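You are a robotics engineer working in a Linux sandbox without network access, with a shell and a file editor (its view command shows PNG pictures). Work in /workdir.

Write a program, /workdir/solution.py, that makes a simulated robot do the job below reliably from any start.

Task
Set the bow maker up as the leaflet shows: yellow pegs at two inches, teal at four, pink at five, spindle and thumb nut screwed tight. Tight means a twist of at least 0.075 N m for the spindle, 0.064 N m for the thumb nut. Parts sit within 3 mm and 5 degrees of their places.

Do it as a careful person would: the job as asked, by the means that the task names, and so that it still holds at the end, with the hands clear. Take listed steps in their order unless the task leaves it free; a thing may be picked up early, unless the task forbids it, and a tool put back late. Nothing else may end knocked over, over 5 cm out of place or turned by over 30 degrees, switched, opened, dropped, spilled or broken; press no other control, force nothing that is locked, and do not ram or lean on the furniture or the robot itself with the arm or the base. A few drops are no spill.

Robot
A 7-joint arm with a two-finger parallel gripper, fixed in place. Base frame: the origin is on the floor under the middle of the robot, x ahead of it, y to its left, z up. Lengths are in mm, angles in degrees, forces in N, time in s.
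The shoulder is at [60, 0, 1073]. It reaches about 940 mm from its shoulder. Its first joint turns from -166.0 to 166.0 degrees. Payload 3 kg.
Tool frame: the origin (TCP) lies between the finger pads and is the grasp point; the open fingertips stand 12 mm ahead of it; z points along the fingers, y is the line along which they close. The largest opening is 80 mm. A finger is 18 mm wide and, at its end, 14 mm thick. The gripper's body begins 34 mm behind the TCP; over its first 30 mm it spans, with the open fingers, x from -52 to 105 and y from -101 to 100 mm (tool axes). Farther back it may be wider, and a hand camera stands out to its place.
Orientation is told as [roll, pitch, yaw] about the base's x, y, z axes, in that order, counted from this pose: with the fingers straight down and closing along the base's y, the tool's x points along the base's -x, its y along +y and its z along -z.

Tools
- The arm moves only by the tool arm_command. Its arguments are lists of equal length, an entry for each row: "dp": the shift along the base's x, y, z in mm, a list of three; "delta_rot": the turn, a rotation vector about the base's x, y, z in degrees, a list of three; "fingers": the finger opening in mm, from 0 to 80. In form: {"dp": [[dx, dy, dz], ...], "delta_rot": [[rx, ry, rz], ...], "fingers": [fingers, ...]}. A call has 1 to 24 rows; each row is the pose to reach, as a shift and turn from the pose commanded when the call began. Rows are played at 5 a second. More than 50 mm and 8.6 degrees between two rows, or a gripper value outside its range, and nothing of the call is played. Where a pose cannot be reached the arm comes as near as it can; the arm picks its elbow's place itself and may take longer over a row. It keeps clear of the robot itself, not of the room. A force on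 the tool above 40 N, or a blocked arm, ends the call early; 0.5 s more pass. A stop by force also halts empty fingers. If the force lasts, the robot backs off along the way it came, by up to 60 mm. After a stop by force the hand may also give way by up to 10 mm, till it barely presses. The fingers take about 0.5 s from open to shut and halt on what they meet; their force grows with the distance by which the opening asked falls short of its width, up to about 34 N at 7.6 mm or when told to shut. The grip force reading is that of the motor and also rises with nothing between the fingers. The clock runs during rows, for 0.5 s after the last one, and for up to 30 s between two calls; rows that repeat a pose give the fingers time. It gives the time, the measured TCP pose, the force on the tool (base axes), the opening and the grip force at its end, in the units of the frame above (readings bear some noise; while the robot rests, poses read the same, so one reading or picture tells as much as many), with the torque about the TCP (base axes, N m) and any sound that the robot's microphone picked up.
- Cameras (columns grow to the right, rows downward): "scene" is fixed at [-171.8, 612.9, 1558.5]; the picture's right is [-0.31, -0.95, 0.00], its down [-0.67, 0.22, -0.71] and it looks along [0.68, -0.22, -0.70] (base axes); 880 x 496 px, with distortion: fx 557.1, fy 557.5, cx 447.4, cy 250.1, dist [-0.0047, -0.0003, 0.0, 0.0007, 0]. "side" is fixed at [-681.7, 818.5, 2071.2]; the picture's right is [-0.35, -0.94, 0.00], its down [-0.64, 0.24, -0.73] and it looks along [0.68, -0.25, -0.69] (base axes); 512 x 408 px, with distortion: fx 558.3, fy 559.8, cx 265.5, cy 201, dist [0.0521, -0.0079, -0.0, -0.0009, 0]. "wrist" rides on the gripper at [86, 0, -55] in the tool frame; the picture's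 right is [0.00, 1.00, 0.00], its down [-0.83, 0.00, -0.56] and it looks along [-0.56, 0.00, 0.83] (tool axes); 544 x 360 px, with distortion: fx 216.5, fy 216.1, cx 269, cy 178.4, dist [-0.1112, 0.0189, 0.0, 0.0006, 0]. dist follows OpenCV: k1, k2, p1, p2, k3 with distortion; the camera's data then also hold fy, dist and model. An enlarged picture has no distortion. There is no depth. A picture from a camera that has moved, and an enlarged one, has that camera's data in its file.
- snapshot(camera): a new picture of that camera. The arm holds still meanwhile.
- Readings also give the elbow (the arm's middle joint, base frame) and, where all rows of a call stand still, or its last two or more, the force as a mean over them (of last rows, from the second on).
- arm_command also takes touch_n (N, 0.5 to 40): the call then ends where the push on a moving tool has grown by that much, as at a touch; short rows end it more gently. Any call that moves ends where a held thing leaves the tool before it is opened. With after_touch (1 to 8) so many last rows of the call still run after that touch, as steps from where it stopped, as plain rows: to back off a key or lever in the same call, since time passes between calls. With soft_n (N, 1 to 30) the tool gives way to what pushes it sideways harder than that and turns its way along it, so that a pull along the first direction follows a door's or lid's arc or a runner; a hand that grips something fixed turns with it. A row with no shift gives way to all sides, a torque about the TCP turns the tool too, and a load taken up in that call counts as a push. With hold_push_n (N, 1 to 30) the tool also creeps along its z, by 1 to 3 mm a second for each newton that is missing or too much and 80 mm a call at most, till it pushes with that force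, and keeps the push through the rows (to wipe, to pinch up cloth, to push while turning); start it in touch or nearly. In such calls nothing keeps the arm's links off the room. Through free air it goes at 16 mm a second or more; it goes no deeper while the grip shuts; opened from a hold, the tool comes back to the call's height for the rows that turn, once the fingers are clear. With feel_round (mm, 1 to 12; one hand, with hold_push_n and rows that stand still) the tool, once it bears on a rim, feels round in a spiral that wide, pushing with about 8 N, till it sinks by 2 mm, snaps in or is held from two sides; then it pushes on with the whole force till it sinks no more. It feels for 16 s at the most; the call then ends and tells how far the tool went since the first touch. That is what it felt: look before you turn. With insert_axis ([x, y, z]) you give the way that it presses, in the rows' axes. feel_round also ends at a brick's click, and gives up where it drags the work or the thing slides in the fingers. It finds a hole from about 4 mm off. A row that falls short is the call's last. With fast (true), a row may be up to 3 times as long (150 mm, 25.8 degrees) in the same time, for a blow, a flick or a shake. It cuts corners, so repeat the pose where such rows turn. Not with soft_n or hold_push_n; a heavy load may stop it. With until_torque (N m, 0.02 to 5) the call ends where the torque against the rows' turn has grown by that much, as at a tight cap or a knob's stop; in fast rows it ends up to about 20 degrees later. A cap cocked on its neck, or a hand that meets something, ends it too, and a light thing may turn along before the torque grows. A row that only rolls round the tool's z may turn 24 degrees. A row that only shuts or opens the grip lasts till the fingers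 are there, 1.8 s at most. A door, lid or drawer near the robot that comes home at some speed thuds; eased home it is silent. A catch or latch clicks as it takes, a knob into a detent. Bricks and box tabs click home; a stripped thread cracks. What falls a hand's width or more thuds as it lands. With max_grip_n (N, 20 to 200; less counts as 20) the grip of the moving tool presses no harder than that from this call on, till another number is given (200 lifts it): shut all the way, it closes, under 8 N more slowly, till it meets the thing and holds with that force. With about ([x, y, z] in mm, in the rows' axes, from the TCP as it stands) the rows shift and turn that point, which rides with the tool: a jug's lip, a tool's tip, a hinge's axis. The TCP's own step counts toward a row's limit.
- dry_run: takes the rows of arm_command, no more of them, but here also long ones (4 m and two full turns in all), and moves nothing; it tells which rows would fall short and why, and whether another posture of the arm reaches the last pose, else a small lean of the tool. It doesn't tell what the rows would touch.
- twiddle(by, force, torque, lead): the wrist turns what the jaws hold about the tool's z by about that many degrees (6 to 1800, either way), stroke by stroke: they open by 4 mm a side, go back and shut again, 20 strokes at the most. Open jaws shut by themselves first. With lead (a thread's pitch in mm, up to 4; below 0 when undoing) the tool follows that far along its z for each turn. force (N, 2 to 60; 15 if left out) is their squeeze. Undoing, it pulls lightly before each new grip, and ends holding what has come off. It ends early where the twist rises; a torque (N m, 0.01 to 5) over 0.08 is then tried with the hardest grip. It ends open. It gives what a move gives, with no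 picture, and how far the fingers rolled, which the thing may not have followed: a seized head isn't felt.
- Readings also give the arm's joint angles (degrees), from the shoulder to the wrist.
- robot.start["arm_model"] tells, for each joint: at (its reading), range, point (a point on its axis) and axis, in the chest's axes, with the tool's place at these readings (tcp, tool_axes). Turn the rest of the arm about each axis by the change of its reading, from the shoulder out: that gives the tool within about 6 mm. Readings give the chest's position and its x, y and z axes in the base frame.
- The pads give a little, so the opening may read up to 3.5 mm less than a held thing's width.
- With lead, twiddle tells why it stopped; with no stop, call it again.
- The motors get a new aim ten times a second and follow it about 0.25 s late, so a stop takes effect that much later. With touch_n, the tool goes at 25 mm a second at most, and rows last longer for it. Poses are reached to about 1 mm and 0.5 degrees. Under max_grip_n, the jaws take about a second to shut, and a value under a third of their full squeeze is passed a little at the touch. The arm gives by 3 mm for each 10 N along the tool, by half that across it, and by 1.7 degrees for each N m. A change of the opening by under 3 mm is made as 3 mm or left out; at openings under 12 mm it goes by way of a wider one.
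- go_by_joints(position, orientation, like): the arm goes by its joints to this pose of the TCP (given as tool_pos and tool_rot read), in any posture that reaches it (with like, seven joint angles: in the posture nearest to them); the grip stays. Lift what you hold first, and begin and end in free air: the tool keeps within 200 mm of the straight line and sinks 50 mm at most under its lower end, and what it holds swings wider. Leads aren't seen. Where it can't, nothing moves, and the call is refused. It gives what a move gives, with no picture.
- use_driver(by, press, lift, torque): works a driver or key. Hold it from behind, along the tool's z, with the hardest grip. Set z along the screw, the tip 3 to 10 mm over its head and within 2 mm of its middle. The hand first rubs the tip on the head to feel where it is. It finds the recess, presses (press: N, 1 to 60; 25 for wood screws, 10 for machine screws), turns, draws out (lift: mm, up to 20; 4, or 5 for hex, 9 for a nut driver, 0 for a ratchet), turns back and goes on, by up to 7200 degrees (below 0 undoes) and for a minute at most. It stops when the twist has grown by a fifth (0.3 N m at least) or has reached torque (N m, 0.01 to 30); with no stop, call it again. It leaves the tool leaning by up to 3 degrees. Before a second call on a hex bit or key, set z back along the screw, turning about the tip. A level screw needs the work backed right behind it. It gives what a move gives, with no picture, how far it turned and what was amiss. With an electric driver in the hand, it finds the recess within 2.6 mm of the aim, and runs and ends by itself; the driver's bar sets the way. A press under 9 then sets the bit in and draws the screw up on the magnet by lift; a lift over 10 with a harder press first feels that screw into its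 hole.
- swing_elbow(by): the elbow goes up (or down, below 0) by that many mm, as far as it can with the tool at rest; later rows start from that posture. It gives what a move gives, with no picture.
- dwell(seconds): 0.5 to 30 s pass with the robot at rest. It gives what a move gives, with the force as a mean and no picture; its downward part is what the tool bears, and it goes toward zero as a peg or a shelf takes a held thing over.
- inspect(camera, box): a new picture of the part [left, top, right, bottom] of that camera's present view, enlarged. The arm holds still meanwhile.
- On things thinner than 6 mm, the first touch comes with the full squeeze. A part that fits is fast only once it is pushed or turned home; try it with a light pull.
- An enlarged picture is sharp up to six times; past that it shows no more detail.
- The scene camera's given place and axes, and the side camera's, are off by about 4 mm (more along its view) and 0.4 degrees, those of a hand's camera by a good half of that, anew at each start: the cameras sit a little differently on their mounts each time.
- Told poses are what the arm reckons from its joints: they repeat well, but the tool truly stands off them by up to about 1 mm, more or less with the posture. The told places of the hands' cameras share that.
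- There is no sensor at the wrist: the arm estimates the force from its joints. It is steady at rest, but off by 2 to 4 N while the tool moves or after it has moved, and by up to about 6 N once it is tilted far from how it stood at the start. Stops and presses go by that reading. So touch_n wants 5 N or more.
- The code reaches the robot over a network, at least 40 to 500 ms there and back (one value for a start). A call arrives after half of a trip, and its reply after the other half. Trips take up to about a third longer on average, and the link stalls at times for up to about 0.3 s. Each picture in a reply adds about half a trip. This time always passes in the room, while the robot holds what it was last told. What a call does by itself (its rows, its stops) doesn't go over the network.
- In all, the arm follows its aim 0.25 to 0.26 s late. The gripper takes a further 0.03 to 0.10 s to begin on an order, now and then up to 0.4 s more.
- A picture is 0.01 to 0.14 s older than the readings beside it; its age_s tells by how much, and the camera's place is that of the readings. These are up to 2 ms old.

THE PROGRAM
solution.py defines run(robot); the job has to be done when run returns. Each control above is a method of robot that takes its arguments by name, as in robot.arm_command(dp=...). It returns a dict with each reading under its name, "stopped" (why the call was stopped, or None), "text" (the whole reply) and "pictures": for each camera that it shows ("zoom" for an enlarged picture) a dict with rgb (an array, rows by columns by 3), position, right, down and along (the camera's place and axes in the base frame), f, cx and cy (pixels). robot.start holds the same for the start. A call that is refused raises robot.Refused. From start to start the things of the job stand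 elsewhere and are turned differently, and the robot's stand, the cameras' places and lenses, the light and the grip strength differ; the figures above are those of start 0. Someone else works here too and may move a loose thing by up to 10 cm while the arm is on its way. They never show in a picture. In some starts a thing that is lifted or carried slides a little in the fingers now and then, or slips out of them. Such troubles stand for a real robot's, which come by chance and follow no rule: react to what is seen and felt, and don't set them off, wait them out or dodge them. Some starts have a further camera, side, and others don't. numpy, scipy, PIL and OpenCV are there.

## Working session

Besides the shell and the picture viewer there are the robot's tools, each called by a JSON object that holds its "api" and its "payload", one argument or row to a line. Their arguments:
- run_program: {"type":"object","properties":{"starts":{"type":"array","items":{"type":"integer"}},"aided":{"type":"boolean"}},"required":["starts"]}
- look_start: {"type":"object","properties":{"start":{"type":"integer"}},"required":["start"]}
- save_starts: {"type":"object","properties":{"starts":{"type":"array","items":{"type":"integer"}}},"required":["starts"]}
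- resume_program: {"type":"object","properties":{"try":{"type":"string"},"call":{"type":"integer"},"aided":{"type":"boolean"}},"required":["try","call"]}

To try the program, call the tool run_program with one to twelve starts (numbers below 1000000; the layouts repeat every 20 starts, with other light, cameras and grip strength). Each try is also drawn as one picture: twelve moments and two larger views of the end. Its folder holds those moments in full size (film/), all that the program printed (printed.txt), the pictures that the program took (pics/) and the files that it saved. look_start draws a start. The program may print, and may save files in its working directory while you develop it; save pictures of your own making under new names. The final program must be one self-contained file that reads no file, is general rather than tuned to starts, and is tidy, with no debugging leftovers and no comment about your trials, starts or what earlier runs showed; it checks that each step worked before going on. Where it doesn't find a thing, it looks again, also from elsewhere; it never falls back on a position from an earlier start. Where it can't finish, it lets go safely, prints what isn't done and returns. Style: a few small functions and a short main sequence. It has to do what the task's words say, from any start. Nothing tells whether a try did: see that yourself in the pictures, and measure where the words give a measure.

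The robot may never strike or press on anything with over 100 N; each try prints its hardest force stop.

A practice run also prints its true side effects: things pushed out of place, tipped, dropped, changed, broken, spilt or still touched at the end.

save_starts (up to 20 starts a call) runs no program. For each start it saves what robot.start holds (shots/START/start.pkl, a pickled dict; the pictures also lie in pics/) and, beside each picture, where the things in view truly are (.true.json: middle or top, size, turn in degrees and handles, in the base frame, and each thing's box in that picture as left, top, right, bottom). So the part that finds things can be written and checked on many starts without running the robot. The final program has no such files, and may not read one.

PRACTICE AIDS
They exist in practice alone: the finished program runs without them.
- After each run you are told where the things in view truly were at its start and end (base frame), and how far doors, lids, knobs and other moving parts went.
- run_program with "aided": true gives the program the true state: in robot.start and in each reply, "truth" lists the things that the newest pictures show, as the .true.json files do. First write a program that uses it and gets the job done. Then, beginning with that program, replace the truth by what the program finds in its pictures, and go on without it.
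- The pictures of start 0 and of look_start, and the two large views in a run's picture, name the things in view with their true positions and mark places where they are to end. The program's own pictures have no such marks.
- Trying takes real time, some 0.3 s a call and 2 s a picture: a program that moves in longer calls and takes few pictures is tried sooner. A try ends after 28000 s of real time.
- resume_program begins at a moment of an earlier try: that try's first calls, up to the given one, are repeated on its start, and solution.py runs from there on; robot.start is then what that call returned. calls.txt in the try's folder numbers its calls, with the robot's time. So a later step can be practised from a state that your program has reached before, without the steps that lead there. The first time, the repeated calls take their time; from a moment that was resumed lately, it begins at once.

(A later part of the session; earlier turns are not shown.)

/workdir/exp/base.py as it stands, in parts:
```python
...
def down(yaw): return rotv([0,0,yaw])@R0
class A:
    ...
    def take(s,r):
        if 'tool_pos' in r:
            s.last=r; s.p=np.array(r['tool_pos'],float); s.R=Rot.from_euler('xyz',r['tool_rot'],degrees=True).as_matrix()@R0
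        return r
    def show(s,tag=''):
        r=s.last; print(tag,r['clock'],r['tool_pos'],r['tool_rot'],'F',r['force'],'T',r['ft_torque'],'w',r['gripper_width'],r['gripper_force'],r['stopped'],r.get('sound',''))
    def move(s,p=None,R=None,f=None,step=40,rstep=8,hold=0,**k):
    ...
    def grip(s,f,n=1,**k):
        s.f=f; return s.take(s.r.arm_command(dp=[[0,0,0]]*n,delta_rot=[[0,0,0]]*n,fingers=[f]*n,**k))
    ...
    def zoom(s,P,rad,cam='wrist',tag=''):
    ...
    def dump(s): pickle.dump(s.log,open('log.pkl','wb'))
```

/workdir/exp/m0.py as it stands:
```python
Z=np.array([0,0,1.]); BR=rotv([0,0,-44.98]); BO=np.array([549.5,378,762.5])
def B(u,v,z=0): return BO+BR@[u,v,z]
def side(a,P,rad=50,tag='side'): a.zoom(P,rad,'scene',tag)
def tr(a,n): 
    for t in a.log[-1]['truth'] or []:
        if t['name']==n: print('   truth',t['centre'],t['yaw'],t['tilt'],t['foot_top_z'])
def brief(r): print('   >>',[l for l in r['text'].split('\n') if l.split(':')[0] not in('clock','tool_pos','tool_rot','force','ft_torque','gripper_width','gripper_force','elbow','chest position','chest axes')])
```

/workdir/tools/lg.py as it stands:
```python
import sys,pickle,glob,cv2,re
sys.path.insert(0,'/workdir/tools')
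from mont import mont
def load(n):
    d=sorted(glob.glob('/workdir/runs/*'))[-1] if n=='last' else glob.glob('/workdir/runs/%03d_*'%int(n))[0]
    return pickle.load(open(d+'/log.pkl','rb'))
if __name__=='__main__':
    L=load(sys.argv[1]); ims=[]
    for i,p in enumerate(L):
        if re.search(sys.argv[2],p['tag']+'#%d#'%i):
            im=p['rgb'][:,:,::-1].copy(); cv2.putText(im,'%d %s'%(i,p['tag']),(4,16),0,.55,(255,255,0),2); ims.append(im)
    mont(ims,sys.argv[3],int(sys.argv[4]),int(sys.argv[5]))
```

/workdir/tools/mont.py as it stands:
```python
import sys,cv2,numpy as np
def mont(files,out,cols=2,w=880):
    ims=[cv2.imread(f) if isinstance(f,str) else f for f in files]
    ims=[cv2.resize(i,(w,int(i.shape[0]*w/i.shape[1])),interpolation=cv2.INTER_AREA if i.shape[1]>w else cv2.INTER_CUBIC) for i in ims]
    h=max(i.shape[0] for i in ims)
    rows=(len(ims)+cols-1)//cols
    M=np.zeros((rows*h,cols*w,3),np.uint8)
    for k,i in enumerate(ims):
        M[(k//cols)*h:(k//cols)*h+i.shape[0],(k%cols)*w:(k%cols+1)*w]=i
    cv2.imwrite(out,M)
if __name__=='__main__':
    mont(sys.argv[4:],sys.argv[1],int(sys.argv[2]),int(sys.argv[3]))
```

```bash
cd /workdir; python3 tools/lg.py last . v/b.png 4 400; head -7 $(ls -d runs/* | tail -1)/printed.txt
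```

```text
shut 45.4 [460.8, 468.0, 820.5] [0.3, 0.1, 44.7] F [-0.4, -0.9, 0.6] T [0.09, -0.08, 0.14] w 11.8 34.5 None 
over 48.3 [398.3, 521.2, 837.7] [0.3, 0.1, 44.8] F [0.2, -0.2, -1.9] T [0.07, -0.17, -0.08] w 11.8 33.8 None 
   truth [398.0, 521.0, 815.0] 31.0 1 [770.0, 860.0]
in 51.0 [397.2, 522.7, 828.3] [0.2, 0.0, 44.8] F [-0.7, 2.1, -3.7] T [0.03, -0.13, 0.07] w 11.8 34.2 stopped in row 8: the force on the tool changed by as much as was asked; the commanded pose now lies on the row's line, as far along as the tool got 
   >> ['joint angles: [45.0, 33.3, 12.4, 110.9, -11.0, 37.0, 19.4]', "joints allow a turn about the tool's z of: [140.0, -260.0]", "stopped in row 8: the force on the tool changed by as much as was asked; the commanded pose now lies on the row's line, as far along as the tool got"]
   truth [397.0, 522.0, 805.0] 33.0 0 [761.0, 850.0]
tw 70.5 [398.2, 520.7, 828.3] [0.4, 0.2, 104.6] F [1.3, -1.4, -0.7] T [0.05, 0.12, 0.03] w 0.0 0.1 the grip shut on nothing 
```

View /workdir/v/b.png

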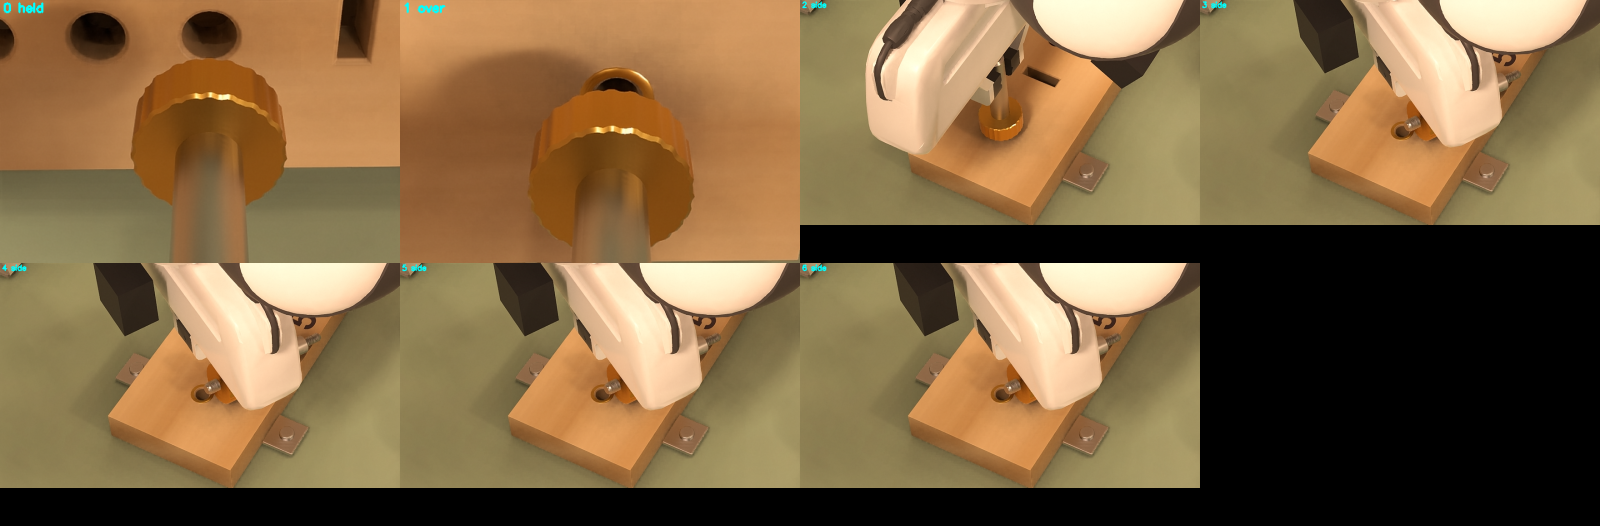

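```bash
cd /workdir; cat >> exp/m0.py <<'E'
def turn(a,deg,dz=0,step=20,**k):
    n=int(np.ceil(abs(deg)/step)); ts=(np.arange(n)+1)/n
    return a.take(a.r.arm_command(dp=[[0,0,dz*t] for t in ts],delta_rot=[(a.R[:,2]*deg*t).tolist() for t in ts],fingers=[a.f]*n,**k))
E
sed -i "s/,r\['stopped'\],r.get('sound',''))/,(r['stopped'] or '')[:70],r.get('sound',''))/" exp/base.py
cat > exp/e4.py <<'E'
def run(robot):
    a=A(robot); a.r.start['pictures']={'scene':robot.snapshot(camera='scene')['pictures']['scene']}
    try:
        s=np.array([459.8,467.5,820]); h=B(-210,-6.2)
        a.move(s+50*Z,down(215),f=26); a.move(s); a.grip(0); a.show('shut'); off=s-a.p; off[2]=753.5-a.p[2]
        a.move(s+30*Z); a.move(h+6*Z-off,hold=1); a.show('over')
        a.move(h-10*Z-off,touch_n=6,step=1.5); a.show('in'); side(a,h+30*Z); tr(a,'spindle')
        for i in range(4):
            r=turn(a,80,hold_push_n=6); a.show('t'); side(a,h+30*Z); tr(a,'spindle')
        brief(r)
        p=a.p; a.move(p+3*Z,touch_n=6,step=.5); a.show('pull'); a.move(p)
        for i in range(3):
            r=a.take(robot.twiddle(by=1800,lead=1.25,torque=0.15,force=20)); a.show('tw'); brief(r); side(a,h+30*Z); tr(a,'spindle')
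    finally: a.dump()
E
cat exp/base.py exp/m0.py exp/e4.py > solution.py
```

```text
(no output)
```

{"api": "resume_program", "payload": {
  "try": "005_start0",
  "call": 26,
  "aided": true
}}

```text
start 0: the program ran to its end; ended at 211 s after 24 calls; force stops 1, the hardest at 48 N; side effects: none; picture: runs/007_start0/film.png
truly, at the start (base frame, mm): tall dowel middle [773.0, 233.0, 799.0], turned -54.0 degrees; tall dowel middle [797.0, 199.0, 799.0], turned -54.0 degrees; loop peg middle [737.0, 207.0, 775.0], turned -54.0 degrees; loop peg middle [691.0, 122.0, 775.0], turned -54.0 degrees; loop peg middle [702.0, 181.0, 775.0], turned -54.0 degrees; loop peg middle [762.0, 173.0, 775.0], turned -54.0 degrees; loop peg middle [666.0, 156.0, 775.0], turned -54.0 degrees; loop peg middle [726.0, 147.0, 775.0], turned -54.0 degrees; ribbon guide middle [231.0, 578.0, 785.0], turned 81.0 degrees; cork washer middle [224.0, 533.0, 766.0], turned -9.0 degrees; dotted ribbon reel middle [299.0, 354.0, 760.0], turned -161.0 degrees; wooden disc middle [411.0, 354.0, 745.0], turned -150.0 degrees; spindle middle [396.0, 771.0, 750.0], turned 173.0 degrees; thumb nut middle [463.0, 302.0, 747.0], turned -130.0 degrees; peg block middle [732.0, 177.0, 748.0], turned -54.0 degrees
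truly, at the end (base frame, mm): tall dowel middle [773.0, 233.0, 799.0], turned -54.0 degrees; tall dowel middle [797.0, 199.0, 799.0], turned -54.0 degrees; loop peg middle [691.0, 122.0, 775.0], turned -54.0 degrees; loop peg middle [666.0, 156.0, 775.0], turned -54.0 degrees; ribbon guide middle [231.0, 578.0, 785.0], turned 81.0 degrees; cork washer middle [224.0, 533.0, 766.0], turned -9.0 degrees; dotted ribbon reel middle [299.0, 354.0, 760.0], turned -161.0 degrees; wooden disc middle [411.0, 354.0, 745.0], turned -150.0 degrees; spindle middle [397.0, 522.0, 798.0], turned 31.0 degrees; thumb nut middle [463.0, 302.0, 747.0], turned -130.0 degrees; spindle block middle [230.0, 576.0, 756.0], turned -9.0 degrees; leaflet middle [741.0, 517.0, 888.0], turned -45.0 degrees
, 0.1] w 11.8 34.4  
   truth [397.0, 522.0, 805.0] -51.0 0 [760.0, 850.0]
t 58.1 [396.5, 522.0, 827.7] [0.2, 0.0, 54.7] F [-5.0, -4.6, 4.1] T [-0.05, -0.42, 0.07] w 11.8 34.0  
   truth [397.0, 522.0, 805.0] -132.0 0 [760.0, 849.0]
t 60.2 [396.4, 522.3, 827.3] [0.2, 0.0, -25.1] F [-2.2, -1.4, 3.9] T [0.01, -0.01, -0.1] w 11.8 34.7  
   truth [397.0, 522.0, 804.0] 148.0 0 [760.0, 849.0]
t 62.4 [396.4, 521.5, 821.2] [-0.5, 0.2, -86.6] F [3.4, -3.4, -5.7] T [0.0, 0.02, 0.18] w 11.8 34.1 stopped in row 4: the force on the tool passed its limit at 48 N (the  
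   truth [397.0, 522.0, 804.0] 82.0 0 [760.0, 849.0]
   >> ['joint angles: [92.8, 41.1, -37.5, 109.1, 37.0, 42.7, 120.2]', 'out of reach, approached as far as the arm can: row 4 (row 4: joint 7 at its end (1 is at the shoulder); short by 0.0 mm and 3.0 degrees)', "joints allow a turn about the tool's z of: [10.0, -360.0]", 'stops so far: 1, the hardest at 48 N', 'stopped in row 4: the force on the tool passed its limit at 48 N (the readings are from after the stop); the commanded pose is now the measured one']
pull 64.6 [396.5, 521.5, 821.2] [-0.4, 0.2, -86.5] F [2.2, -2.4, -5.2] T [0.08, 0.08, 0.19] w 11.8 34.2 stopped in row 5: the force on the tool changed by as much as was aske 
tw 132.4 [396.0, 523.0, 817.1] [-1.2, 0.9, -76.3] F [0.7, -1.1, 0.0] T [0.06, -0.07, -0.04] w 19.8 0.1  
   >> ['mean force: [0.9, -1.05, -0.23]', 'joint angles: [76.9, 36.1, -20.4, 110.0, 22.0, 37.9, 118.7]', 'stops so far: 1, the hardest at 48 N', 'fingers rolled: 1070.0', 'strokes: 7']
   truth [397.0, 522.0, 801.0] 92.0 0 [756.0, 845.0]
tw 197.5 [395.7, 521.5, 813.7] [0.2, 0.4, 41.5] F [0.9, -0.1, -1.1] T [0.0, 0.18, -0.08] w 19.8 0.1 the twist at the wrist rose to the torque asked for 
   >> ['mean force: [0.79, -0.1, -1.01]', 'joint angles: [51.4, 34.3, 5.9, 110.9, -5.2, 35.4, 18.9]', 'stops so far: 1, the hardest at 48 N', 'fingers rolled: 775.0', 'strokes: 7', 'stopped: the twist at the wrist rose to the torque asked for']
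   truth [397.0, 522.0, 798.0] 32.0 0 [753.0, 842.0]
tw 210.2 [395.2, 521.8, 813.8] [0.0, 0.3, 19.3] F [1.0, -1.3, -1.1] T [0.21, 0.09, -0.01] w 19.8 0.1 the twist at the wrist rose to the torque asked for 
   >> ['mean force: [1.08, -1.25, -1.11]', 'joint angles: [55.6, 34.1, 1.7, 111.0, -1.4, 35.2, 38.9]', 'stops so far: 1, the hardest at 48 N', 'fingers rolled: 13.0', 'strokes: 2', 'stopped: the twist at the wrist rose to the torque asked for']
   truth [397.0, 522.0, 798.0] 31.0 0 [753.0, 842.0]
```

```bash
cd /workdir; head -8 $(ls -d runs/* | tail -1)/printed.txt
```

```text
shut 49.2 [460.2, 467.4, 820.2] [-0.1, -0.1, -145.1] F [0.2, -0.4, -1.3] T [0.15, -0.02, 0.09] w 12.2 34.1  
over 51.7 [396.9, 522.2, 834.9] [-0.1, -0.1, -145.1] F [0.6, -2.0, -2.0] T [0.23, -0.09, -0.16] w 12.2 34.0  
in 54.0 [397.1, 522.3, 828.1] [-0.1, -0.1, -145.1] F [0.0, -0.8, 0.6] T [0.29, 0.14, 0.13] w 11.8 34.1 stopped in row 7: the force on the tool changed by as much as was aske 
   truth [397.0, 522.0, 805.0] 29.0 0 [761.0, 850.0]
t 56.0 [397.0, 522.0, 827.7] [0.0, 0.0, 134.8] F [-2.1, -2.4, 4.0] T [0.1, 0.23, 0.1] w 11.8 34.4  
   truth [397.0, 522.0, 805.0] -51.0 0 [760.0, 850.0]
t 58.1 [396.5, 522.0, 827.7] [0.2, 0.0, 54.7] F [-5.0, -4.6, 4.1] T [-0.05, -0.42, 0.07] w 11.8 34.0  
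   truth [397.0, 522.0, 805.0] -132.0 0 [760.0, 849.0]
```

```bash
cd /workdir
cat > exp/e5.py <<'E'
def run(robot):
    a=A(robot); a.r.start['pictures']={'scene':robot.snapshot(camera='scene')['pictures']['scene']}
    try:
        h=B(-210,-6.2); H=lambda z: np.r_[h[:2],z]
        a.move(H(818),down(70),f=20); a.grip(0); a.show('shut')
        for d in(2,2,2,2,4,8,20,20):
            r=turn(a,d,step=4); a.show('t')
        side(a,h+30*Z); tr(a,'spindle'); a.grip(24); a.show('open'); a.move(H(880),f=60)
        def pick(p,yaw,f):
            p=np.array(p); a.move([*p[:2],880],down(yaw),f=f); a.move(p+12*Z); a.move(p,touch_n=8); a.grip(0,max_grip_n=20); a.show('pick'); a.move([*p[:2],895])
        pick([222.7,532.6,772],81,56); a.move(H(855),down(45),hold=1); a.zoom(a.p-5*Z,30,tag='washer'); a.move(H(811),touch_n=6,step=4); a.show('in'); side(a,h+30*Z);tr(a,'cork washer'); a.grip(56); a.show('open'); a.move(H(880)); a.zoom(h+30*Z,45,tag='on'); tr(a,'cork washer')
        pick([297.5,354,778],45,70); a.move(H(885),hold=1); a.zoom(a.p-15*Z,45,tag='reel'); a.move(H(812),touch_n=6,step=4); a.show('in'); side(a,h+30*Z); a.grip(68); a.move(H(880)); a.zoom(h+40*Z,45,tag='on');tr(a,'dotted ribbon reel')
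        pick([410.1,353.7,754],45,52); a.move(H(860),hold=1); a.zoom(a.p-8*Z,30,tag='disc'); a.move(H(826),touch_n=6,step=3); a.show('in'); a.grip(50); a.move(H(880)); a.zoom(h+50*Z,45,tag='on');tr(a,'wooden disc')
        pick([462.9,302.6,755],200,40); a.move(H(863),down(215),hold=1); a.zoom(a.p-8*Z,25,tag='nut'); a.move(H(845),touch_n=6,step=1.5); a.show('in'); side(a,h+50*Z); tr(a,'thumb nut')
        turn(a,260,hold_push_n=5); a.show('t'); side(a,h+50*Z); tr(a,'thumb nut')
    finally: a.dump()
E
cat exp/base.py exp/m0.py exp/e5.py > solution.py; tail -1 runs/007_start0/calls.txt
```

```text
50 210.4 s inspect
```

{"api": "resume_program", "payload": {
  "try": "007_start0",
  "call": 50,
  "aided": true
}}

```text
start 0: the program ran to its end; ended at 294 s after 60 calls; force stops 1, the hardest at 48 N; side effects: bm nut is still touched; picture: runs/008_start0/film.png
truly, at the start (base frame, mm): tall dowel middle [773.0, 233.0, 799.0], turned -54.0 degrees; tall dowel middle [797.0, 199.0, 799.0], turned -54.0 degrees; loop peg middle [737.0, 207.0, 775.0], turned -54.0 degrees; loop peg middle [691.0, 122.0, 775.0], turned -54.0 degrees; loop peg middle [702.0, 181.0, 775.0], turned -54.0 degrees; loop peg middle [762.0, 173.0, 775.0], turned -54.0 degrees; loop peg middle [666.0, 156.0, 775.0], turned -54.0 degrees; loop peg middle [726.0, 147.0, 775.0], turned -54.0 degrees; ribbon guide middle [231.0, 578.0, 785.0], turned 81.0 degrees; cork washer middle [224.0, 533.0, 766.0], turned -9.0 degrees; dotted ribbon reel middle [299.0, 354.0, 760.0], turned -161.0 degrees; wooden disc middle [411.0, 354.0, 745.0], turned -150.0 degrees; spindle middle [396.0, 771.0, 750.0], turned 173.0 degrees; thumb nut middle [463.0, 302.0, 747.0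], turned -130.0 degrees; peg block middle [732.0, 177.0, 748.0], turned -54.0 degrees
truly, at the end (base frame, mm): tall dowel middle [773.0, 233.0, 799.0], turned -54.0 degrees; tall dowel middle [797.0, 199.0, 799.0], turned -54.0 degrees; loop peg middle [691.0, 122.0, 775.0], turned -54.0 degrees; loop peg middle [666.0, 156.0, 775.0], turned -54.0 degrees; ribbon guide middle [163.0, 610.0, 743.0], turned -152.0 degrees; cork washer middle [312.0, 529.0, 758.0], turned -13.0 degrees; dotted ribbon reel middle [397.0, 522.0, 794.0], turned -161.0 degrees; wooden disc middle [397.0, 522.0, 819.0], turned -149.0 degrees; spindle middle [397.0, 522.0, 798.0], turned 31.0 degrees; thumb nut middle [397.0, 522.0, 843.0], turned -17.0 degrees; spindle block middle [294.0, 584.0, 756.0], turned -18.0 degrees; leaflet middle [741.0, 517.0, 888.0], turned -45.0 degrees
 T [0.09, -0.14, 0.07] w 11.8 34.3  
t 216.2 [396.7, 522.1, 817.9] [0.0, -0.1, 66.2] F [1.6, -0.7, 1.0] T [-0.01, 0.06, 0.16] w 11.8 34.4  
t 217.1 [396.7, 522.2, 817.9] [0.0, -0.1, 64.6] F [2.9, -0.9, -0.5] T [-0.07, 0.18, 0.11] w 11.8 34.0  
t 218.1 [396.8, 522.3, 817.9] [0.0, -0.1, 62.8] F [3.0, -0.8, -1.3] T [0.23, 0.28, 0.25] w 11.8 34.1  
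t 219.1 [396.6, 521.9, 817.9] [0.0, -0.1, 58.8] F [0.2, -1.2, -0.4] T [0.05, -0.03, 0.18] w 11.8 34.4  
t 220.2 [396.7, 522.0, 817.9] [0.0, -0.1, 50.3] F [0.3, -0.6, -0.1] T [0.15, -0.05, 0.02] w 12.2 34.2  
t 222.0 [396.7, 522.0, 817.9] [0.0, -0.1, 30.4] F [0.8, 0.2, 0.1] T [-0.13, 0.16, 0.26] w 12.2 34.2  
t 223.7 [396.5, 521.9, 817.9] [0.0, -0.1, 10.5] F [-0.6, -1.4, -1.4] T [0.22, 0.08, 0.09] w 12.2 34.6  
   truth [397.0, 522.0, 798.0] 31.0 0 [753.0, 842.0]
open 225.3 [396.6, 522.0, 818.0] [0.0, -0.1, 10.0] F [-0.2, -1.5, -0.3] T [0.14, -0.06, -0.13] w 23.9 0.0  
pick 234.4 [222.9, 532.3, 781.2] [0.3, -0.1, 81.0] F [1.1, -0.8, -1.1] T [0.06, 0.11, -0.08] w 9.1 21.0  
in 239.0 [397.8, 523.3, 854.8] [0.1, 0.0, 45.0] F [0.6, -0.8, -0.1] T [0.0, 0.06, -0.02] w 0.0 26.9 stopped in row 2: the force on the tool changed by as much as was aske 
   truth [312.0, 529.0, 758.0] -13.0 0 [756.0, 760.0]
open 240.8 [397.8, 523.4, 854.8] [0.1, 0.0, 45.0] F [0.7, -0.6, -1.0] T [0.0, 0.06, -0.02] w 55.9 0.1  
   truth [312.0, 529.0, 758.0] -13.0 0 [756.0, 760.0]
pick 248.0 [297.6, 354.3, 777.7] [0.1, 0.0, 45.0] F [1.1, -0.9, 0.3] T [0.17, -0.01, 0.09] w 54.7 20.7  
in 256.2 [396.3, 522.1, 812.3] [0.1, 0.0, 45.0] F [0.4, -1.1, -0.1] T [0.01, -0.03, 0.09] w 54.7 20.7  
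   truth [397.0, 522.0, 794.0] -161.0 0 [774.0, 814.0]
pick 265.2 [409.7, 353.3, 754.1] [0.1, 0.0, 45.0] F [0.2, -0.7, 0.6] T [0.15, 0.02, -0.01] w 36.5 20.1  
in 271.7 [397.0, 522.0, 842.0] [0.1, 0.0, 45.0] F [1.4, 0.4, -1.5] T [-0.12, 0.15, -0.1] w 36.5 19.6 stopped in row 9: the force on the tool changed by as much as was aske 
   truth [397.0, 522.0, 819.0] -149.0 0 [814.0, 824.0]
pick 282.9 [462.6, 302.6, 755.4] [-0.1, 0.0, -160.2] F [0.4, -0.6, 0.3] T [0.07, 0.0, 0.09] w 25.5 19.9  
in 289.0 [397.1, 521.6, 855.7] [-0.1, 0.2, -145.2] F [0.9, -0.8, 0.3] T [0.09, 0.09, 0.12] w 25.5 20.0 stopped in row 6: the force on the tool changed by as much as was aske 
   truth [398.0, 522.0, 847.0] -115.0 0 [840.0, 854.0]
t 293.3 [396.5, 522.4, 851.1] [0.4, 0.0, -45.4] F [-1.4, -2.6, 6.3] T [0.01, 0.1, 0.1] w 25.5 20.3  
   truth [397.0, 522.0, 843.0] -17.0 0 [836.0, 850.0]
```

```bash
cd /workdir; head -16 $(ls -d runs/* | tail -1)/printed.txt;  python3 tools/lg.py last . v/b.png 4 400
```

```text
shut 214.3 [396.6, 521.8, 817.9] [-0.1, -0.1, 70.0] F [1.1, -0.4, -0.7] T [0.03, 0.07, -0.07] w 11.8 34.4  
t 215.2 [396.7, 522.0, 817.9] [-0.1, -0.1, 68.4] F [0.0, -1.0, -0.4] T [0.09, -0.14, 0.07] w 11.8 34.3  
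t 216.2 [396.7, 522.1, 817.9] [0.0, -0.1, 66.2] F [1.6, -0.7, 1.0] T [-0.01, 0.06, 0.16] w 11.8 34.4  
t 217.1 [396.7, 522.2, 817.9] [0.0, -0.1, 64.6] F [2.9, -0.9, -0.5] T [-0.07, 0.18, 0.11] w 11.8 34.0  
t 218.1 [396.8, 522.3, 817.9] [0.0, -0.1, 62.8] F [3.0, -0.8, -1.3] T [0.23, 0.28, 0.25] w 11.8 34.1  
t 219.1 [396.6, 521.9, 817.9] [0.0, -0.1, 58.8] F [0.2, -1.2, -0.4] T [0.05, -0.03, 0.18] w 11.8 34.4  
t 220.2 [396.7, 522.0, 817.9] [0.0, -0.1, 50.3] F [0.3, -0.6, -0.1] T [0.15, -0.05, 0.02] w 12.2 34.2  
t 222.0 [396.7, 522.0, 817.9] [0.0, -0.1, 30.4] F [0.8, 0.2, 0.1] T [-0.13, 0.16, 0.26] w 12.2 34.2  
t 223.7 [396.5, 521.9, 817.9] [0.0, -0.1, 10.5] F [-0.6, -1.4, -1.4] T [0.22, 0.08, 0.09] w 12.2 34.6  
   truth [397.0, 522.0, 798.0] 31.0 0 [753.0, 842.0]
open 225.3 [396.6, 522.0, 818.0] [0.0, -0.1, 10.0] F [-0.2, -1.5, -0.3] T [0.14, -0.06, -0.13] w 23.9 0.0  
pick 234.4 [222.9, 532.3, 781.2] [0.3, -0.1, 81.0] F [1.1, -0.8, -1.1] T [0.06, 0.11, -0.08] w 9.1 21.0  
in 239.0 [397.8, 523.3, 854.8] [0.1, 0.0, 45.0] F [0.6, -0.8, -0.1] T [0.0, 0.06, -0.02] w 0.0 26.9 stopped in row 2: the force on the tool changed by as much as was aske 
   truth [312.0, 529.0, 758.0] -13.0 0 [756.0, 760.0]
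open 240.8 [397.8, 523.4, 854.8] [0.1, 0.0, 45.0] F [0.7, -0.6, -1.0] T [0.0, 0.06, -0.02] w 55.9 0.1  
   truth [312.0, 529.0, 758.0] -13.0 0 [756.0, 760.0]
```

View /workdir/v/b.png

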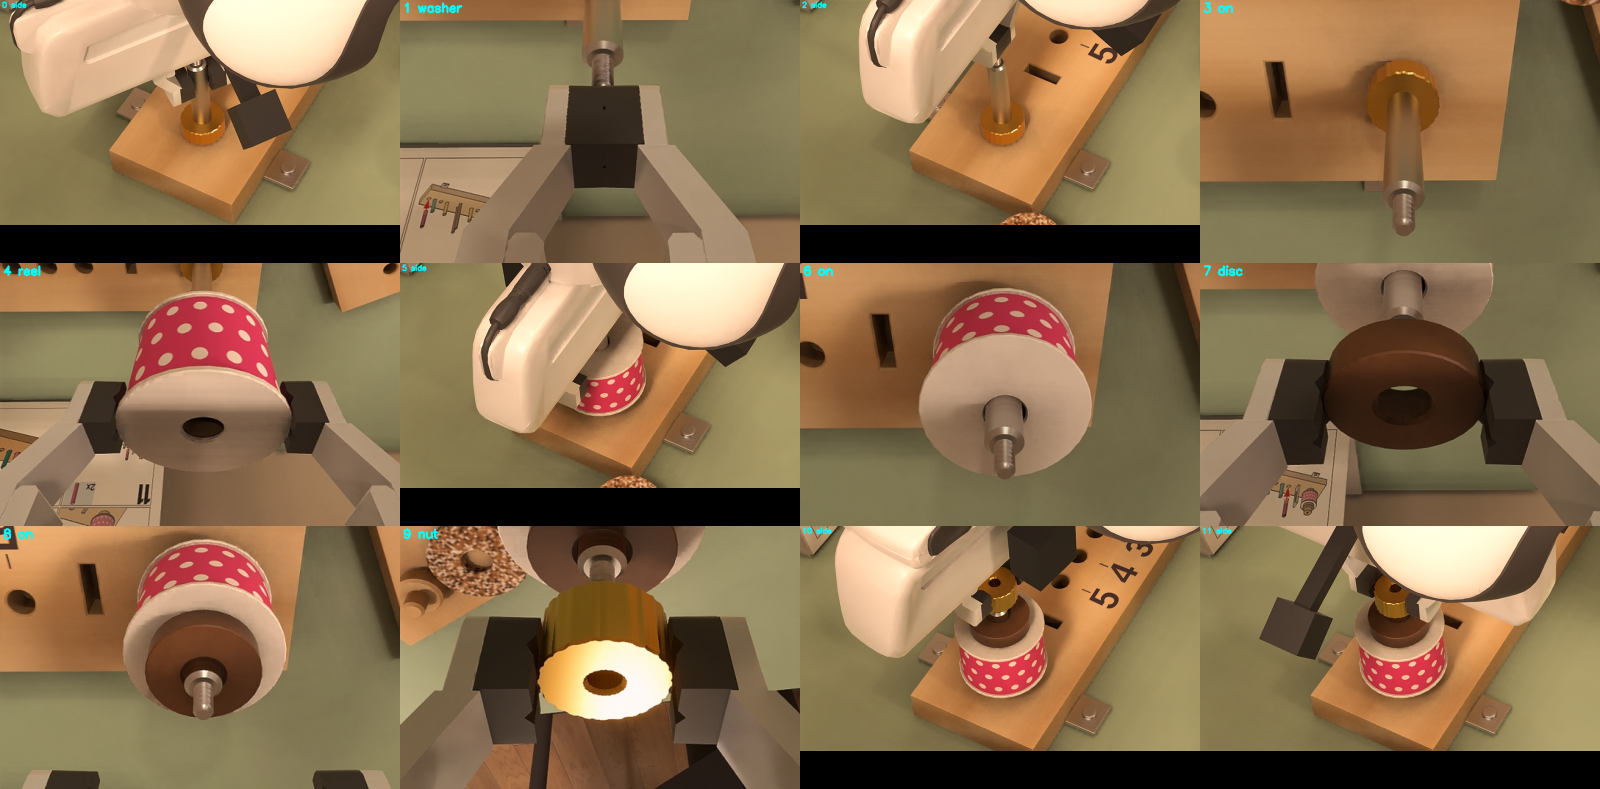

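```bash
cd /workdir
cat > exp/e6.py <<'E'
def run(robot):
    a=A(robot); a.f=0; a.r.start['pictures']={'scene':robot.snapshot(camera='scene')['pictures']['scene']}
    try:
        h=B(-210,-6.2); H=lambda z: np.r_[h[:2],z]; z=848
        for i in range(16):
            a.grip(36); turn(a,-(a.last["joints allow a turn about the tool's z of"][1]*-1 if 0 else 240 if i==0 else done),step=24); a.move(H(z),down(a.last['tool_rot'][2])); a.grip(0,max_grip_n=20); y=a.last['tool_rot'][2]
            r=turn(a,240,-.67,step=24,until_torque=.2); done=(y-a.last['tool_rot'][2])%360; z-=.67; a.show('t'); side(a,h+50*Z); tr(a,'thumb nut')
            if r['stopped']: brief(r)
            if done<40: break
        a.grip(36); a.move(H(z),down(120)); 
        for tq in(.1,.2,.3,.6):
            r=a.take(robot.twiddle(by=90,lead=1,torque=tq,force=20)); a.show('tw'); brief(r); side(a,h+50*Z); tr(a,'thumb nut')
    finally: a.dump()
E
cat exp/base.py exp/m0.py exp/e6.py > solution.py; tail -1 runs/008_start0/calls.txt
```

```text
110 293.5 s inspect
```

{"api": "resume_program", "payload": {
  "try": "008_start0",
  "call": 110,
  "aided": true
}}

```text
start 0: the program ran to its end; ended at 416 s after 53 calls; force stops 0; side effects: none; picture: runs/009_start0/film.png
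truly, at the start (base frame, mm): tall dowel middle [773.0, 233.0, 799.0], turned -54.0 degrees; tall dowel middle [797.0, 199.0, 799.0], turned -54.0 degrees; loop peg middle [737.0, 207.0, 775.0], turned -54.0 degrees; loop peg middle [691.0, 122.0, 775.0], turned -54.0 degrees; loop peg middle [702.0, 181.0, 775.0], turned -54.0 degrees; loop peg middle [762.0, 173.0, 775.0], turned -54.0 degrees; loop peg middle [666.0, 156.0, 775.0], turned -54.0 degrees; loop peg middle [726.0, 147.0, 775.0], turned -54.0 degrees; ribbon guide middle [231.0, 578.0, 785.0], turned 81.0 degrees; cork washer middle [224.0, 533.0, 766.0], turned -9.0 degrees; dotted ribbon reel middle [299.0, 354.0, 760.0], turned -161.0 degrees; wooden disc middle [411.0, 354.0, 745.0], turned -150.0 degrees; spindle middle [396.0, 771.0, 750.0], turned 173.0 degrees; thumb nut middle [463.0, 302.0, 747.0], turned -130.0 degrees; peg block middle [732.0, 177.0, 748.0], turned -54.0 degrees
truly, at the end (base frame, mm): tall dowel middle [773.0, 233.0, 799.0], turned -54.0 degrees; tall dowel middle [797.0, 199.0, 799.0], turned -54.0 degrees; ribbon guide middle [163.0, 610.0, 743.0], turned -152.0 degrees; cork washer middle [312.0, 529.0, 758.0], turned -13.0 degrees; dotted ribbon reel middle [397.0, 522.0, 794.0], turned -161.0 degrees; wooden disc middle [397.0, 522.0, 819.0], turned -149.0 degrees; spindle middle [397.0, 522.0, 798.0], turned 31.0 degrees; thumb nut middle [397.0, 522.0, 838.0], turned -46.0 degrees; spindle block middle [294.0, 584.0, 756.0], turned -18.0 degrees; leaflet middle [741.0, 517.0, 888.0], turned -45.0 degrees
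.0]
t 324.1 [396.9, 522.1, 846.0] [-0.2, 0.0, -44.9] F [0.7, -0.6, -0.8] T [-0.02, -0.09, -0.08] w 25.5 20.9  
   truth [397.0, 522.0, 841.0] -17.0 0 [834.0, 848.0]
t 333.8 [396.5, 522.1, 845.8] [-0.2, 0.3, -44.2] F [0.4, -0.4, 0.0] T [-0.06, 0.0, -0.08] w 25.5 20.9  
   truth [397.0, 522.0, 840.0] 102.0 0 [833.0, 847.0]
t 344.2 [396.9, 521.9, 844.7] [0.3, 0.5, -44.4] F [4.1, -2.2, -0.3] T [-0.03, 0.23, -0.11] w 25.5 19.8  
   truth [397.0, 522.0, 840.0] -138.0 0 [832.0, 847.0]
t 354.1 [396.5, 522.2, 844.0] [0.0, 0.1, -44.0] F [0.9, 0.0, -0.9] T [-0.02, -0.1, -0.15] w 25.5 20.2  
   truth [397.0, 522.0, 839.0] -18.0 0 [832.0, 846.0]
t 362.2 [396.8, 522.2, 844.2] [-0.2, -0.2, 165.0] F [-0.3, 0.4, -0.4] T [0.07, 0.1, -0.11] w 25.5 20.4 stopped in row 3: the torque grew by the amount asked; the commanded p 
   truth [397.0, 522.0, 839.0] -49.0 0 [832.0, 846.0]
   >> ['joint angles: [30.2, 34.4, 28.1, 110.6, -23.7, 40.6, -92.7]', "joints allow a turn about the tool's z of: [260.0, -130.0]", 'stops so far: 1, the hardest at 48 N', 'stopped in row 3: the torque grew by the amount asked; the commanded pose is now the measured one']
tw 373.1 [396.6, 522.0, 842.9] [0.1, 0.1, 29.8] F [1.7, -1.0, -1.3] T [0.2, 0.1, -0.01] w 38.8 0.0  
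   >> ['mean force: [1.31, -1.11, -1.21]', 'joint angles: [50.1, 31.0, 7.3, 111.4, -5.9, 38.0, 31.2]', 'stops so far: 1, the hardest at 48 N', 'fingers rolled: 90.0', 'strokes: 2']
   truth [397.0, 522.0, 839.0] -136.0 0 [832.0, 846.0]
tw 381.1 [396.5, 522.4, 842.7] [0.1, 0.0, -60.3] F [1.3, -1.3, -1.3] T [0.15, 0.0, -0.14] w 38.8 0.1  
   >> ['mean force: [0.92, -0.93, -0.97]', 'joint angles: [63.7, 31.0, -6.7, 111.4, 5.6, 37.8, 113.9]', 'stops so far: 1, the hardest at 48 N', 'fingers rolled: 90.0', 'strokes: 2']
   truth [397.0, 522.0, 838.0] 134.0 0 [831.0, 845.0]
tw 401.9 [396.4, 522.3, 842.6] [0.1, -0.2, -30.7] F [0.8, -0.6, -0.1] T [0.14, 0.08, -0.21] w 38.8 0.2  
   >> ['mean force: [0.83, -0.59, -0.14]', 'joint angles: [58.0, 30.8, -0.8, 111.5, 0.2, 37.7, 87.8]', 'stops so far: 1, the hardest at 48 N', 'fingers rolled: 90.0', 'strokes: 2']
   truth [397.0, 522.0, 838.0] 44.0 0 [831.0, 845.0]
tw 416.0 [396.5, 522.3, 842.3] [0.0, -0.4, -60.6] F [-0.9, -0.7, -0.5] T [0.1, -0.15, -0.1] w 38.8 0.1  
   >> ['mean force: [-0.74, -0.63, -0.5]', 'joint angles: [69.1, 31.6, -12.2, 111.1, 9.8, 38.5, 111.5]', 'stops so far: 1, the hardest at 48 N', 'fingers rolled: 90.0', 'strokes: 2']
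   truth [397.0, 522.0, 838.0] -46.0 0 [831.0, 845.0]
```

```bash
cd /workdir; head -n -12 $(ls -d runs/* | tail -1)/printed.txt | cut -c1-330
```

```text
t 304.4 [396.6, 522.0, 846.4] [0.1, 0.5, -45.3] F [0.2, -1.3, -0.2] T [0.12, -0.05, -0.02] w 25.5 19.8  
   truth [397.0, 522.0, 842.0] 103.0 0 [835.0, 849.0]
t 314.4 [397.1, 521.7, 846.3] [0.1, 0.0, -45.1] F [3.1, -1.3, -2.1] T [-0.05, 0.02, -0.08] w 25.5 19.4  
   truth [397.0, 522.0, 842.0] -137.0 0 [835.0, 849.0]
t 324.1 [396.9, 522.1, 846.0] [-0.2, 0.0, -44.9] F [0.7, -0.6, -0.8] T [-0.02, -0.09, -0.08] w 25.5 20.9  
   truth [397.0, 522.0, 841.0] -17.0 0 [834.0, 848.0]
t 333.8 [396.5, 522.1, 845.8] [-0.2, 0.3, -44.2] F [0.4, -0.4, 0.0] T [-0.06, 0.0, -0.08] w 25.5 20.9  
   truth [397.0, 522.0, 840.0] 102.0 0 [833.0, 847.0]
t 344.2 [396.9, 521.9, 844.7] [0.3, 0.5, -44.4] F [4.1, -2.2, -0.3] T [-0.03, 0.23, -0.11] w 25.5 19.8  
   truth [397.0, 522.0, 840.0] -138.0 0 [832.0, 847.0]
t 354.1 [396.5, 522.2, 844.0] [0.0, 0.1, -44.0] F [0.9, 0.0, -0.9] T [-0.02, -0.1, -0.15] w 25.5 20.2  
   truth [397.0, 522.0, 839.0] -18.0 0 [832.0, 846.0]
t 362.2 [396.8, 522.2, 844.2] [-0.2, -0.2, 165.0] F [-0.3, 0.4, -0.4] T [0.07, 0.1, -0.11] w 25.5 20.4 stopped in row 3: the torque grew by the amount asked; the commanded p 
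   truth [397.0, 522.0, 839.0] -49.0 0 [832.0, 846.0]
   >> ['joint angles: [30.2, 34.4, 28.1, 110.6, -23.7, 40.6, -92.7]', "joints allow a turn about the tool's z of: [260.0, -130.0]", 'stops so far: 1, the hardest at 48 N', 'stopped in row 3: the torque grew by the amount asked; the commanded pose is now the measured one']
```

```bash
cd /workdir; cat > exp/e6.py <<'E'
def run(robot):
    a=A(robot); a.f=0; a.r.start['pictures']={'scene':robot.snapshot(camera='scene')['pictures']['scene']}
    try:
        h=B(-210,-6.2); H=lambda z: np.r_[h[:2],z]; z=843
        a.grip(36); turn(a,-120,step=24)
        for i,g in enumerate([20]*7+[27,200,200]):
            a.grip(36); turn(a,-120 if i==0 else -240,step=24); a.move(H(z),down(180)); a.grip(0,max_grip_n=g); T=[]
            for k in range(8 if i in (0,5,6,7,8,9) else 1):
                r=turn(a,30 if i in (0,5,6,7,8,9) else 240,step=15); T.append(r['ft_torque'][2])
                if r['stopped'] or 'sound' in r['text'] or 'crack' in r['text']: brief(r)
            z=max(840.8,z-.67); print(g,r['gripper_force'],T,np.mean(T).round(3)); side(a,h+50*Z); tr(a,'thumb nut')
        for tq in(.1,.3):
            a.grip(36); a.move(H(z),down(45))
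            r=a.take(robot.twiddle(by=90,lead=1,torque=tq,force=20)); brief(r); side(a,h+50*Z); tr(a,'thumb nut')
    finally: a.dump()
E
cat exp/base.py exp/m0.py exp/e6.py > solution.py; tail -1 runs/009_start0/calls.txt
```

```text
163 416.2 s inspect
```

{"api": "resume_program", "payload": {
  "try": "009_start0",
  "call": 163,
  "aided": true
}}

```text
start 0: the program ran to its end; ended at 590 s after 113 calls; force stops 0; side effects: none; picture: runs/010_start0/film.png
truly, at the start (base frame, mm): tall dowel middle [773.0, 233.0, 799.0], turned -54.0 degrees; tall dowel middle [797.0, 199.0, 799.0], turned -54.0 degrees; loop peg middle [737.0, 207.0, 775.0], turned -54.0 degrees; loop peg middle [691.0, 122.0, 775.0], turned -54.0 degrees; loop peg middle [702.0, 181.0, 775.0], turned -54.0 degrees; loop peg middle [762.0, 173.0, 775.0], turned -54.0 degrees; loop peg middle [666.0, 156.0, 775.0], turned -54.0 degrees; loop peg middle [726.0, 147.0, 775.0], turned -54.0 degrees; ribbon guide middle [231.0, 578.0, 785.0], turned 81.0 degrees; cork washer middle [224.0, 533.0, 766.0], turned -9.0 degrees; dotted ribbon reel middle [299.0, 354.0, 760.0], turned -161.0 degrees; wooden disc middle [411.0, 354.0, 745.0], turned -150.0 degrees; spindle middle [396.0, 771.0, 750.0], turned 173.0 degrees; thumb nut middle [463.0, 302.0, 747.0], turned -130.0 degrees; peg block middle [732.0, 177.0, 748.0], turned -54.0 degrees
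truly, at the end (base frame, mm): tall dowel middle [773.0, 233.0, 799.0], turned -54.0 degrees; tall dowel middle [797.0, 199.0, 799.0], turned -54.0 degrees; ribbon guide middle [163.0, 610.0, 743.0], turned -152.0 degrees; cork washer middle [312.0, 529.0, 758.0], turned -13.0 degrees; dotted ribbon reel middle [397.0, 522.0, 794.0], turned -161.0 degrees; wooden disc middle [397.0, 522.0, 819.0], turned -149.0 degrees; spindle middle [397.0, 522.0, 798.0], turned 31.0 degrees; thumb nut middle [397.0, 522.0, 837.0], turned -147.0 degrees; spindle block middle [294.0, 584.0, 756.0], turned -18.0 degrees; leaflet middle [741.0, 517.0, 888.0], turned -45.0 degrees
20 19.3 [-0.16, -0.06, -0.05, -0.17, -0.19, 0.01, -0.08, 0.02] -0.085
   truth [397.0, 522.0, 837.0] -147.0 0 [830.0, 845.0]
20 19.8 [-0.15] -0.15
   truth [397.0, 522.0, 837.0] -147.0 0 [830.0, 845.0]
20 20.4 [0.02] 0.02
   truth [397.0, 522.0, 837.0] -147.0 0 [830.0, 844.0]
20 20.7 [-0.13] -0.13
   truth [397.0, 522.0, 837.0] -147.0 0 [830.0, 845.0]
20 20.7 [-0.11] -0.11
   truth [397.0, 522.0, 837.0] -147.0 0 [830.0, 844.0]
20 20.4 [0.04, -0.17, -0.03, -0.12, -0.19, -0.08, -0.06, 0.03] -0.073
   truth [397.0, 522.0, 837.0] -147.0 0 [830.0, 845.0]
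20 20.4 [-0.09, 0.0, -0.07, -0.09, -0.1, -0.13, 0.01, -0.17] -0.08
   truth [397.0, 522.0, 837.0] -147.0 0 [830.0, 845.0]
27 27.5 [-0.08, -0.05, -0.08, -0.04, -0.08, -0.1, 0.01, 0.07] -0.044
   truth [397.0, 522.0, 837.0] -147.0 0 [830.0, 844.0]
200 33.8 [-0.03, 0.02, 0.0, -0.07, -0.08, 0.12, 0.04, -0.19] -0.024
   truth [397.0, 522.0, 837.0] -147.0 0 [830.0, 845.0]
200 33.9 [-0.05, -0.14, 0.0, -0.08, -0.04, 0.06, -0.08, 0.04] -0.036
   truth [397.0, 522.0, 837.0] -147.0 0 [830.0, 845.0]
   >> ['mean force: [-0.09, -0.67, -1.18]', 'joint angles: [47.6, 31.5, 9.9, 111.2, -8.4, 38.0, 18.1]', 'stops so far: 1, the hardest at 48 N', 'fingers rolled: 0.0', 'strokes: 2', 'stopped: the twist at the wrist rose to the torque asked for']
   truth [397.0, 522.0, 837.0] -147.0 0 [830.0, 844.0]
   >> ['mean force: [-0.68, -0.26, -0.89]', 'joint angles: [60.6, 31.1, -3.4, 111.4, 2.9, 37.7, 100.4]', 'stops so far: 1, the hardest at 48 N', 'fingers rolled: 90.0', 'strokes: 2']
   truth [397.0, 522.0, 837.0] -147.0 0 [830.0, 844.0]
```

```bash
cd /workdir; head -n 8 $(ls -d runs/* | tail -1)/printed.txt | cut -c1-330
```

```text
20 19.3 [-0.16, -0.06, -0.05, -0.17, -0.19, 0.01, -0.08, 0.02] -0.085
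   truth [397.0, 522.0, 837.0] -147.0 0 [830.0, 845.0]
20 19.8 [-0.15] -0.15
   truth [397.0, 522.0, 837.0] -147.0 0 [830.0, 845.0]
20 20.4 [0.02] 0.02
   truth [397.0, 522.0, 837.0] -147.0 0 [830.0, 844.0]
20 20.7 [-0.13] -0.13
   truth [397.0, 522.0, 837.0] -147.0 0 [830.0, 845.0]
```

```bash
cd /workdir; cat > exp/e6.py <<'E'
def run(robot):
    a=A(robot); a.f=0; a.r.start['pictures']={'scene':robot.snapshot(camera='scene')['pictures']['scene']}
    try:
        h=B(-210,-6.2); H=lambda z: np.r_[h[:2],z]; z=842
        def yaw():
            a.zoom(H(840),18,tag='n'); return [t['yaw'] for t in a.log[-1]['truth'] if t['name']=='thumb nut']
        a.grip(36); turn(a,-200,step=24); a.move(H(z),down(140)); 
        print('free',[turn(a,4,step=2)['ft_torque'][2] for k in range(8)])
        a.move(H(z),down(140)); a.grip(0,max_grip_n=200)
        for d in(40,40,8,4,4,4,4,4,4,4,4,10,10):
            r=turn(a,d,step=8); print(d,r['tool_rot'][2],r['ft_torque'][2],r['gripper_width'],yaw(),[k for k in r if k not in robot.start], end=' | ')
        print()
        for tq in(.15,.2,.25,.3,.4,.6):
            turn(a,3); y=a.last['tool_rot'][2]; r=turn(a,12,step=1,until_torque=tq); print(tq,round(y-r['tool_rot'][2],1),r['ft_torque'][2],bool(r['stopped']),yaw(),end=' | ')
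        for tq in(.15,.2,.25):
            a.grip(36); a.move(H(z),down(45))
            r=a.take(robot.twiddle(by=60,lead=1,torque=tq,force=20)); print(tq,r['fingers rolled'],r['stopped'],yaw())
        a.move(H(z),down(45)); a.grip(0,max_grip_n=20)
        for d in(-3,-3,-10,-10,40):
            r=turn(a,d,step=8); print(d,r['tool_rot'][2],r['ft_torque'][2],yaw(),end=' | ')
    finally: a.dump()
E
cat exp/base.py exp/m0.py exp/e6.py > solution.py
```

```text
(no output)
```

{"api": "resume_program", "payload": {
  "try": "009_start0",
  "call": 163,
  "aided": true
}}

```text
start 0: the program ran to its end; ended at 535 s after 82 calls; force stops 0; side effects: bm nut is still touched; picture: runs/011_start0/film.png
truly, at the start (base frame, mm): tall dowel middle [773.0, 233.0, 799.0], turned -54.0 degrees; tall dowel middle [797.0, 199.0, 799.0], turned -54.0 degrees; loop peg middle [737.0, 207.0, 775.0], turned -54.0 degrees; loop peg middle [691.0, 122.0, 775.0], turned -54.0 degrees; loop peg middle [702.0, 181.0, 775.0], turned -54.0 degrees; loop peg middle [762.0, 173.0, 775.0], turned -54.0 degrees; loop peg middle [666.0, 156.0, 775.0], turned -54.0 degrees; loop peg middle [726.0, 147.0, 775.0], turned -54.0 degrees; ribbon guide middle [231.0, 578.0, 785.0], turned 81.0 degrees; cork washer middle [224.0, 533.0, 766.0], turned -9.0 degrees; dotted ribbon reel middle [299.0, 354.0, 760.0], turned -161.0 degrees; wooden disc middle [411.0, 354.0, 745.0], turned -150.0 degrees; spindle middle [396.0, 771.0, 750.0], turned 173.0 degrees; thumb nut middle [463.0, 302.0, 747.0], turned -130.0 degrees; peg block middle [732.0, 177.0, 748.0], turned -54.0 degrees
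truly, at the end (base frame, mm): tall dowel middle [773.0, 233.0, 799.0], turned -54.0 degrees; tall dowel middle [797.0, 199.0, 799.0], turned -54.0 degrees; ribbon guide middle [163.0, 610.0, 743.0], turned -152.0 degrees; cork washer middle [312.0, 529.0, 758.0], turned -13.0 degrees; dotted ribbon reel middle [397.0, 522.0, 794.0], turned -161.0 degrees; wooden disc middle [397.0, 522.0, 819.0], turned -149.0 degrees; spindle middle [397.0, 522.0, 798.0], turned 31.0 degrees; thumb nut middle [397.0, 522.0, 837.0], turned -147.0 degrees; spindle block middle [294.0, 584.0, 756.0], turned -18.0 degrees; leaflet middle [741.0, 517.0, 888.0], turned -45.0 degrees
free [-0.04, -0.04, -0.18, -0.11, -0.08, -0.09, -0.14, -0.07]
40 100.1 0.08 25.5 [-86.0] ["joints allow a turn about the tool's z of"] | 40 59.8 -0.06 25.5 [-126.0] ["joints allow a turn about the tool's z of"] | 8 51.9 -0.07 25.5 [-134.0] ["joints allow a turn about the tool's z of"] | 4 48.1 0.19 25.5 [-138.0] ["joints allow a turn about the tool's z of"] | 4 43.9 0.05 25.5 [-142.0] ["joints allow a turn about the tool's z of"] | 4 40.1 0.02 25.5 [-146.0] ["joints allow a turn about the tool's z of"] | 4 36.4 0.22 25.5 [-147.0] ["joints allow a turn about the tool's z of"] | 4 32.4 0.03 25.5 [-147.0] ["joints allow a turn about the tool's z of"] | 4 28.2 0.07 25.5 [-147.0] ["joints allow a turn about the tool's z of"] | 4 24.0 -0.02 25.1 [-147.0] ["joints allow a turn about the tool's z of"] | 4 20.1 -0.14 24.7 [-147.0] ["joints allow a turn about the tool's z of"] | 10 10.7 0.1 25.1 [-147.0] ["joints allow a turn about the tool's z of"] | 10 0.3 0.07 25.5 [-147.0] ["joints allow a turn about the tool's z of"] | 
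0.15 9.1 -0.18 True [-147.0] | 0.2 12.7 0.09 False [-147.0] | 0.25 12.2 -0.03 False [-147.0] | 0.3 12.5 0.17 False [-147.0] | 0.4 11.7 0.14 False [-147.0] | 0.6 12.2 0.19 False [-147.0] | 0.15 0.0 the twist at the wrist rose to the torque asked for [-147.0]
0.2 1.0 the twist at the wrist rose to the torque asked for [-147.0]
0.25 60.0 None [-147.0]
-3 47.9 -0.28 [-146.0] | -3 50.7 -0.29 [-144.0] | -10 60.9 -0.14 [-133.0] | -10 70.9 -0.26 [-123.0] | 40 31.2 -0.15 [-147.0] |
```

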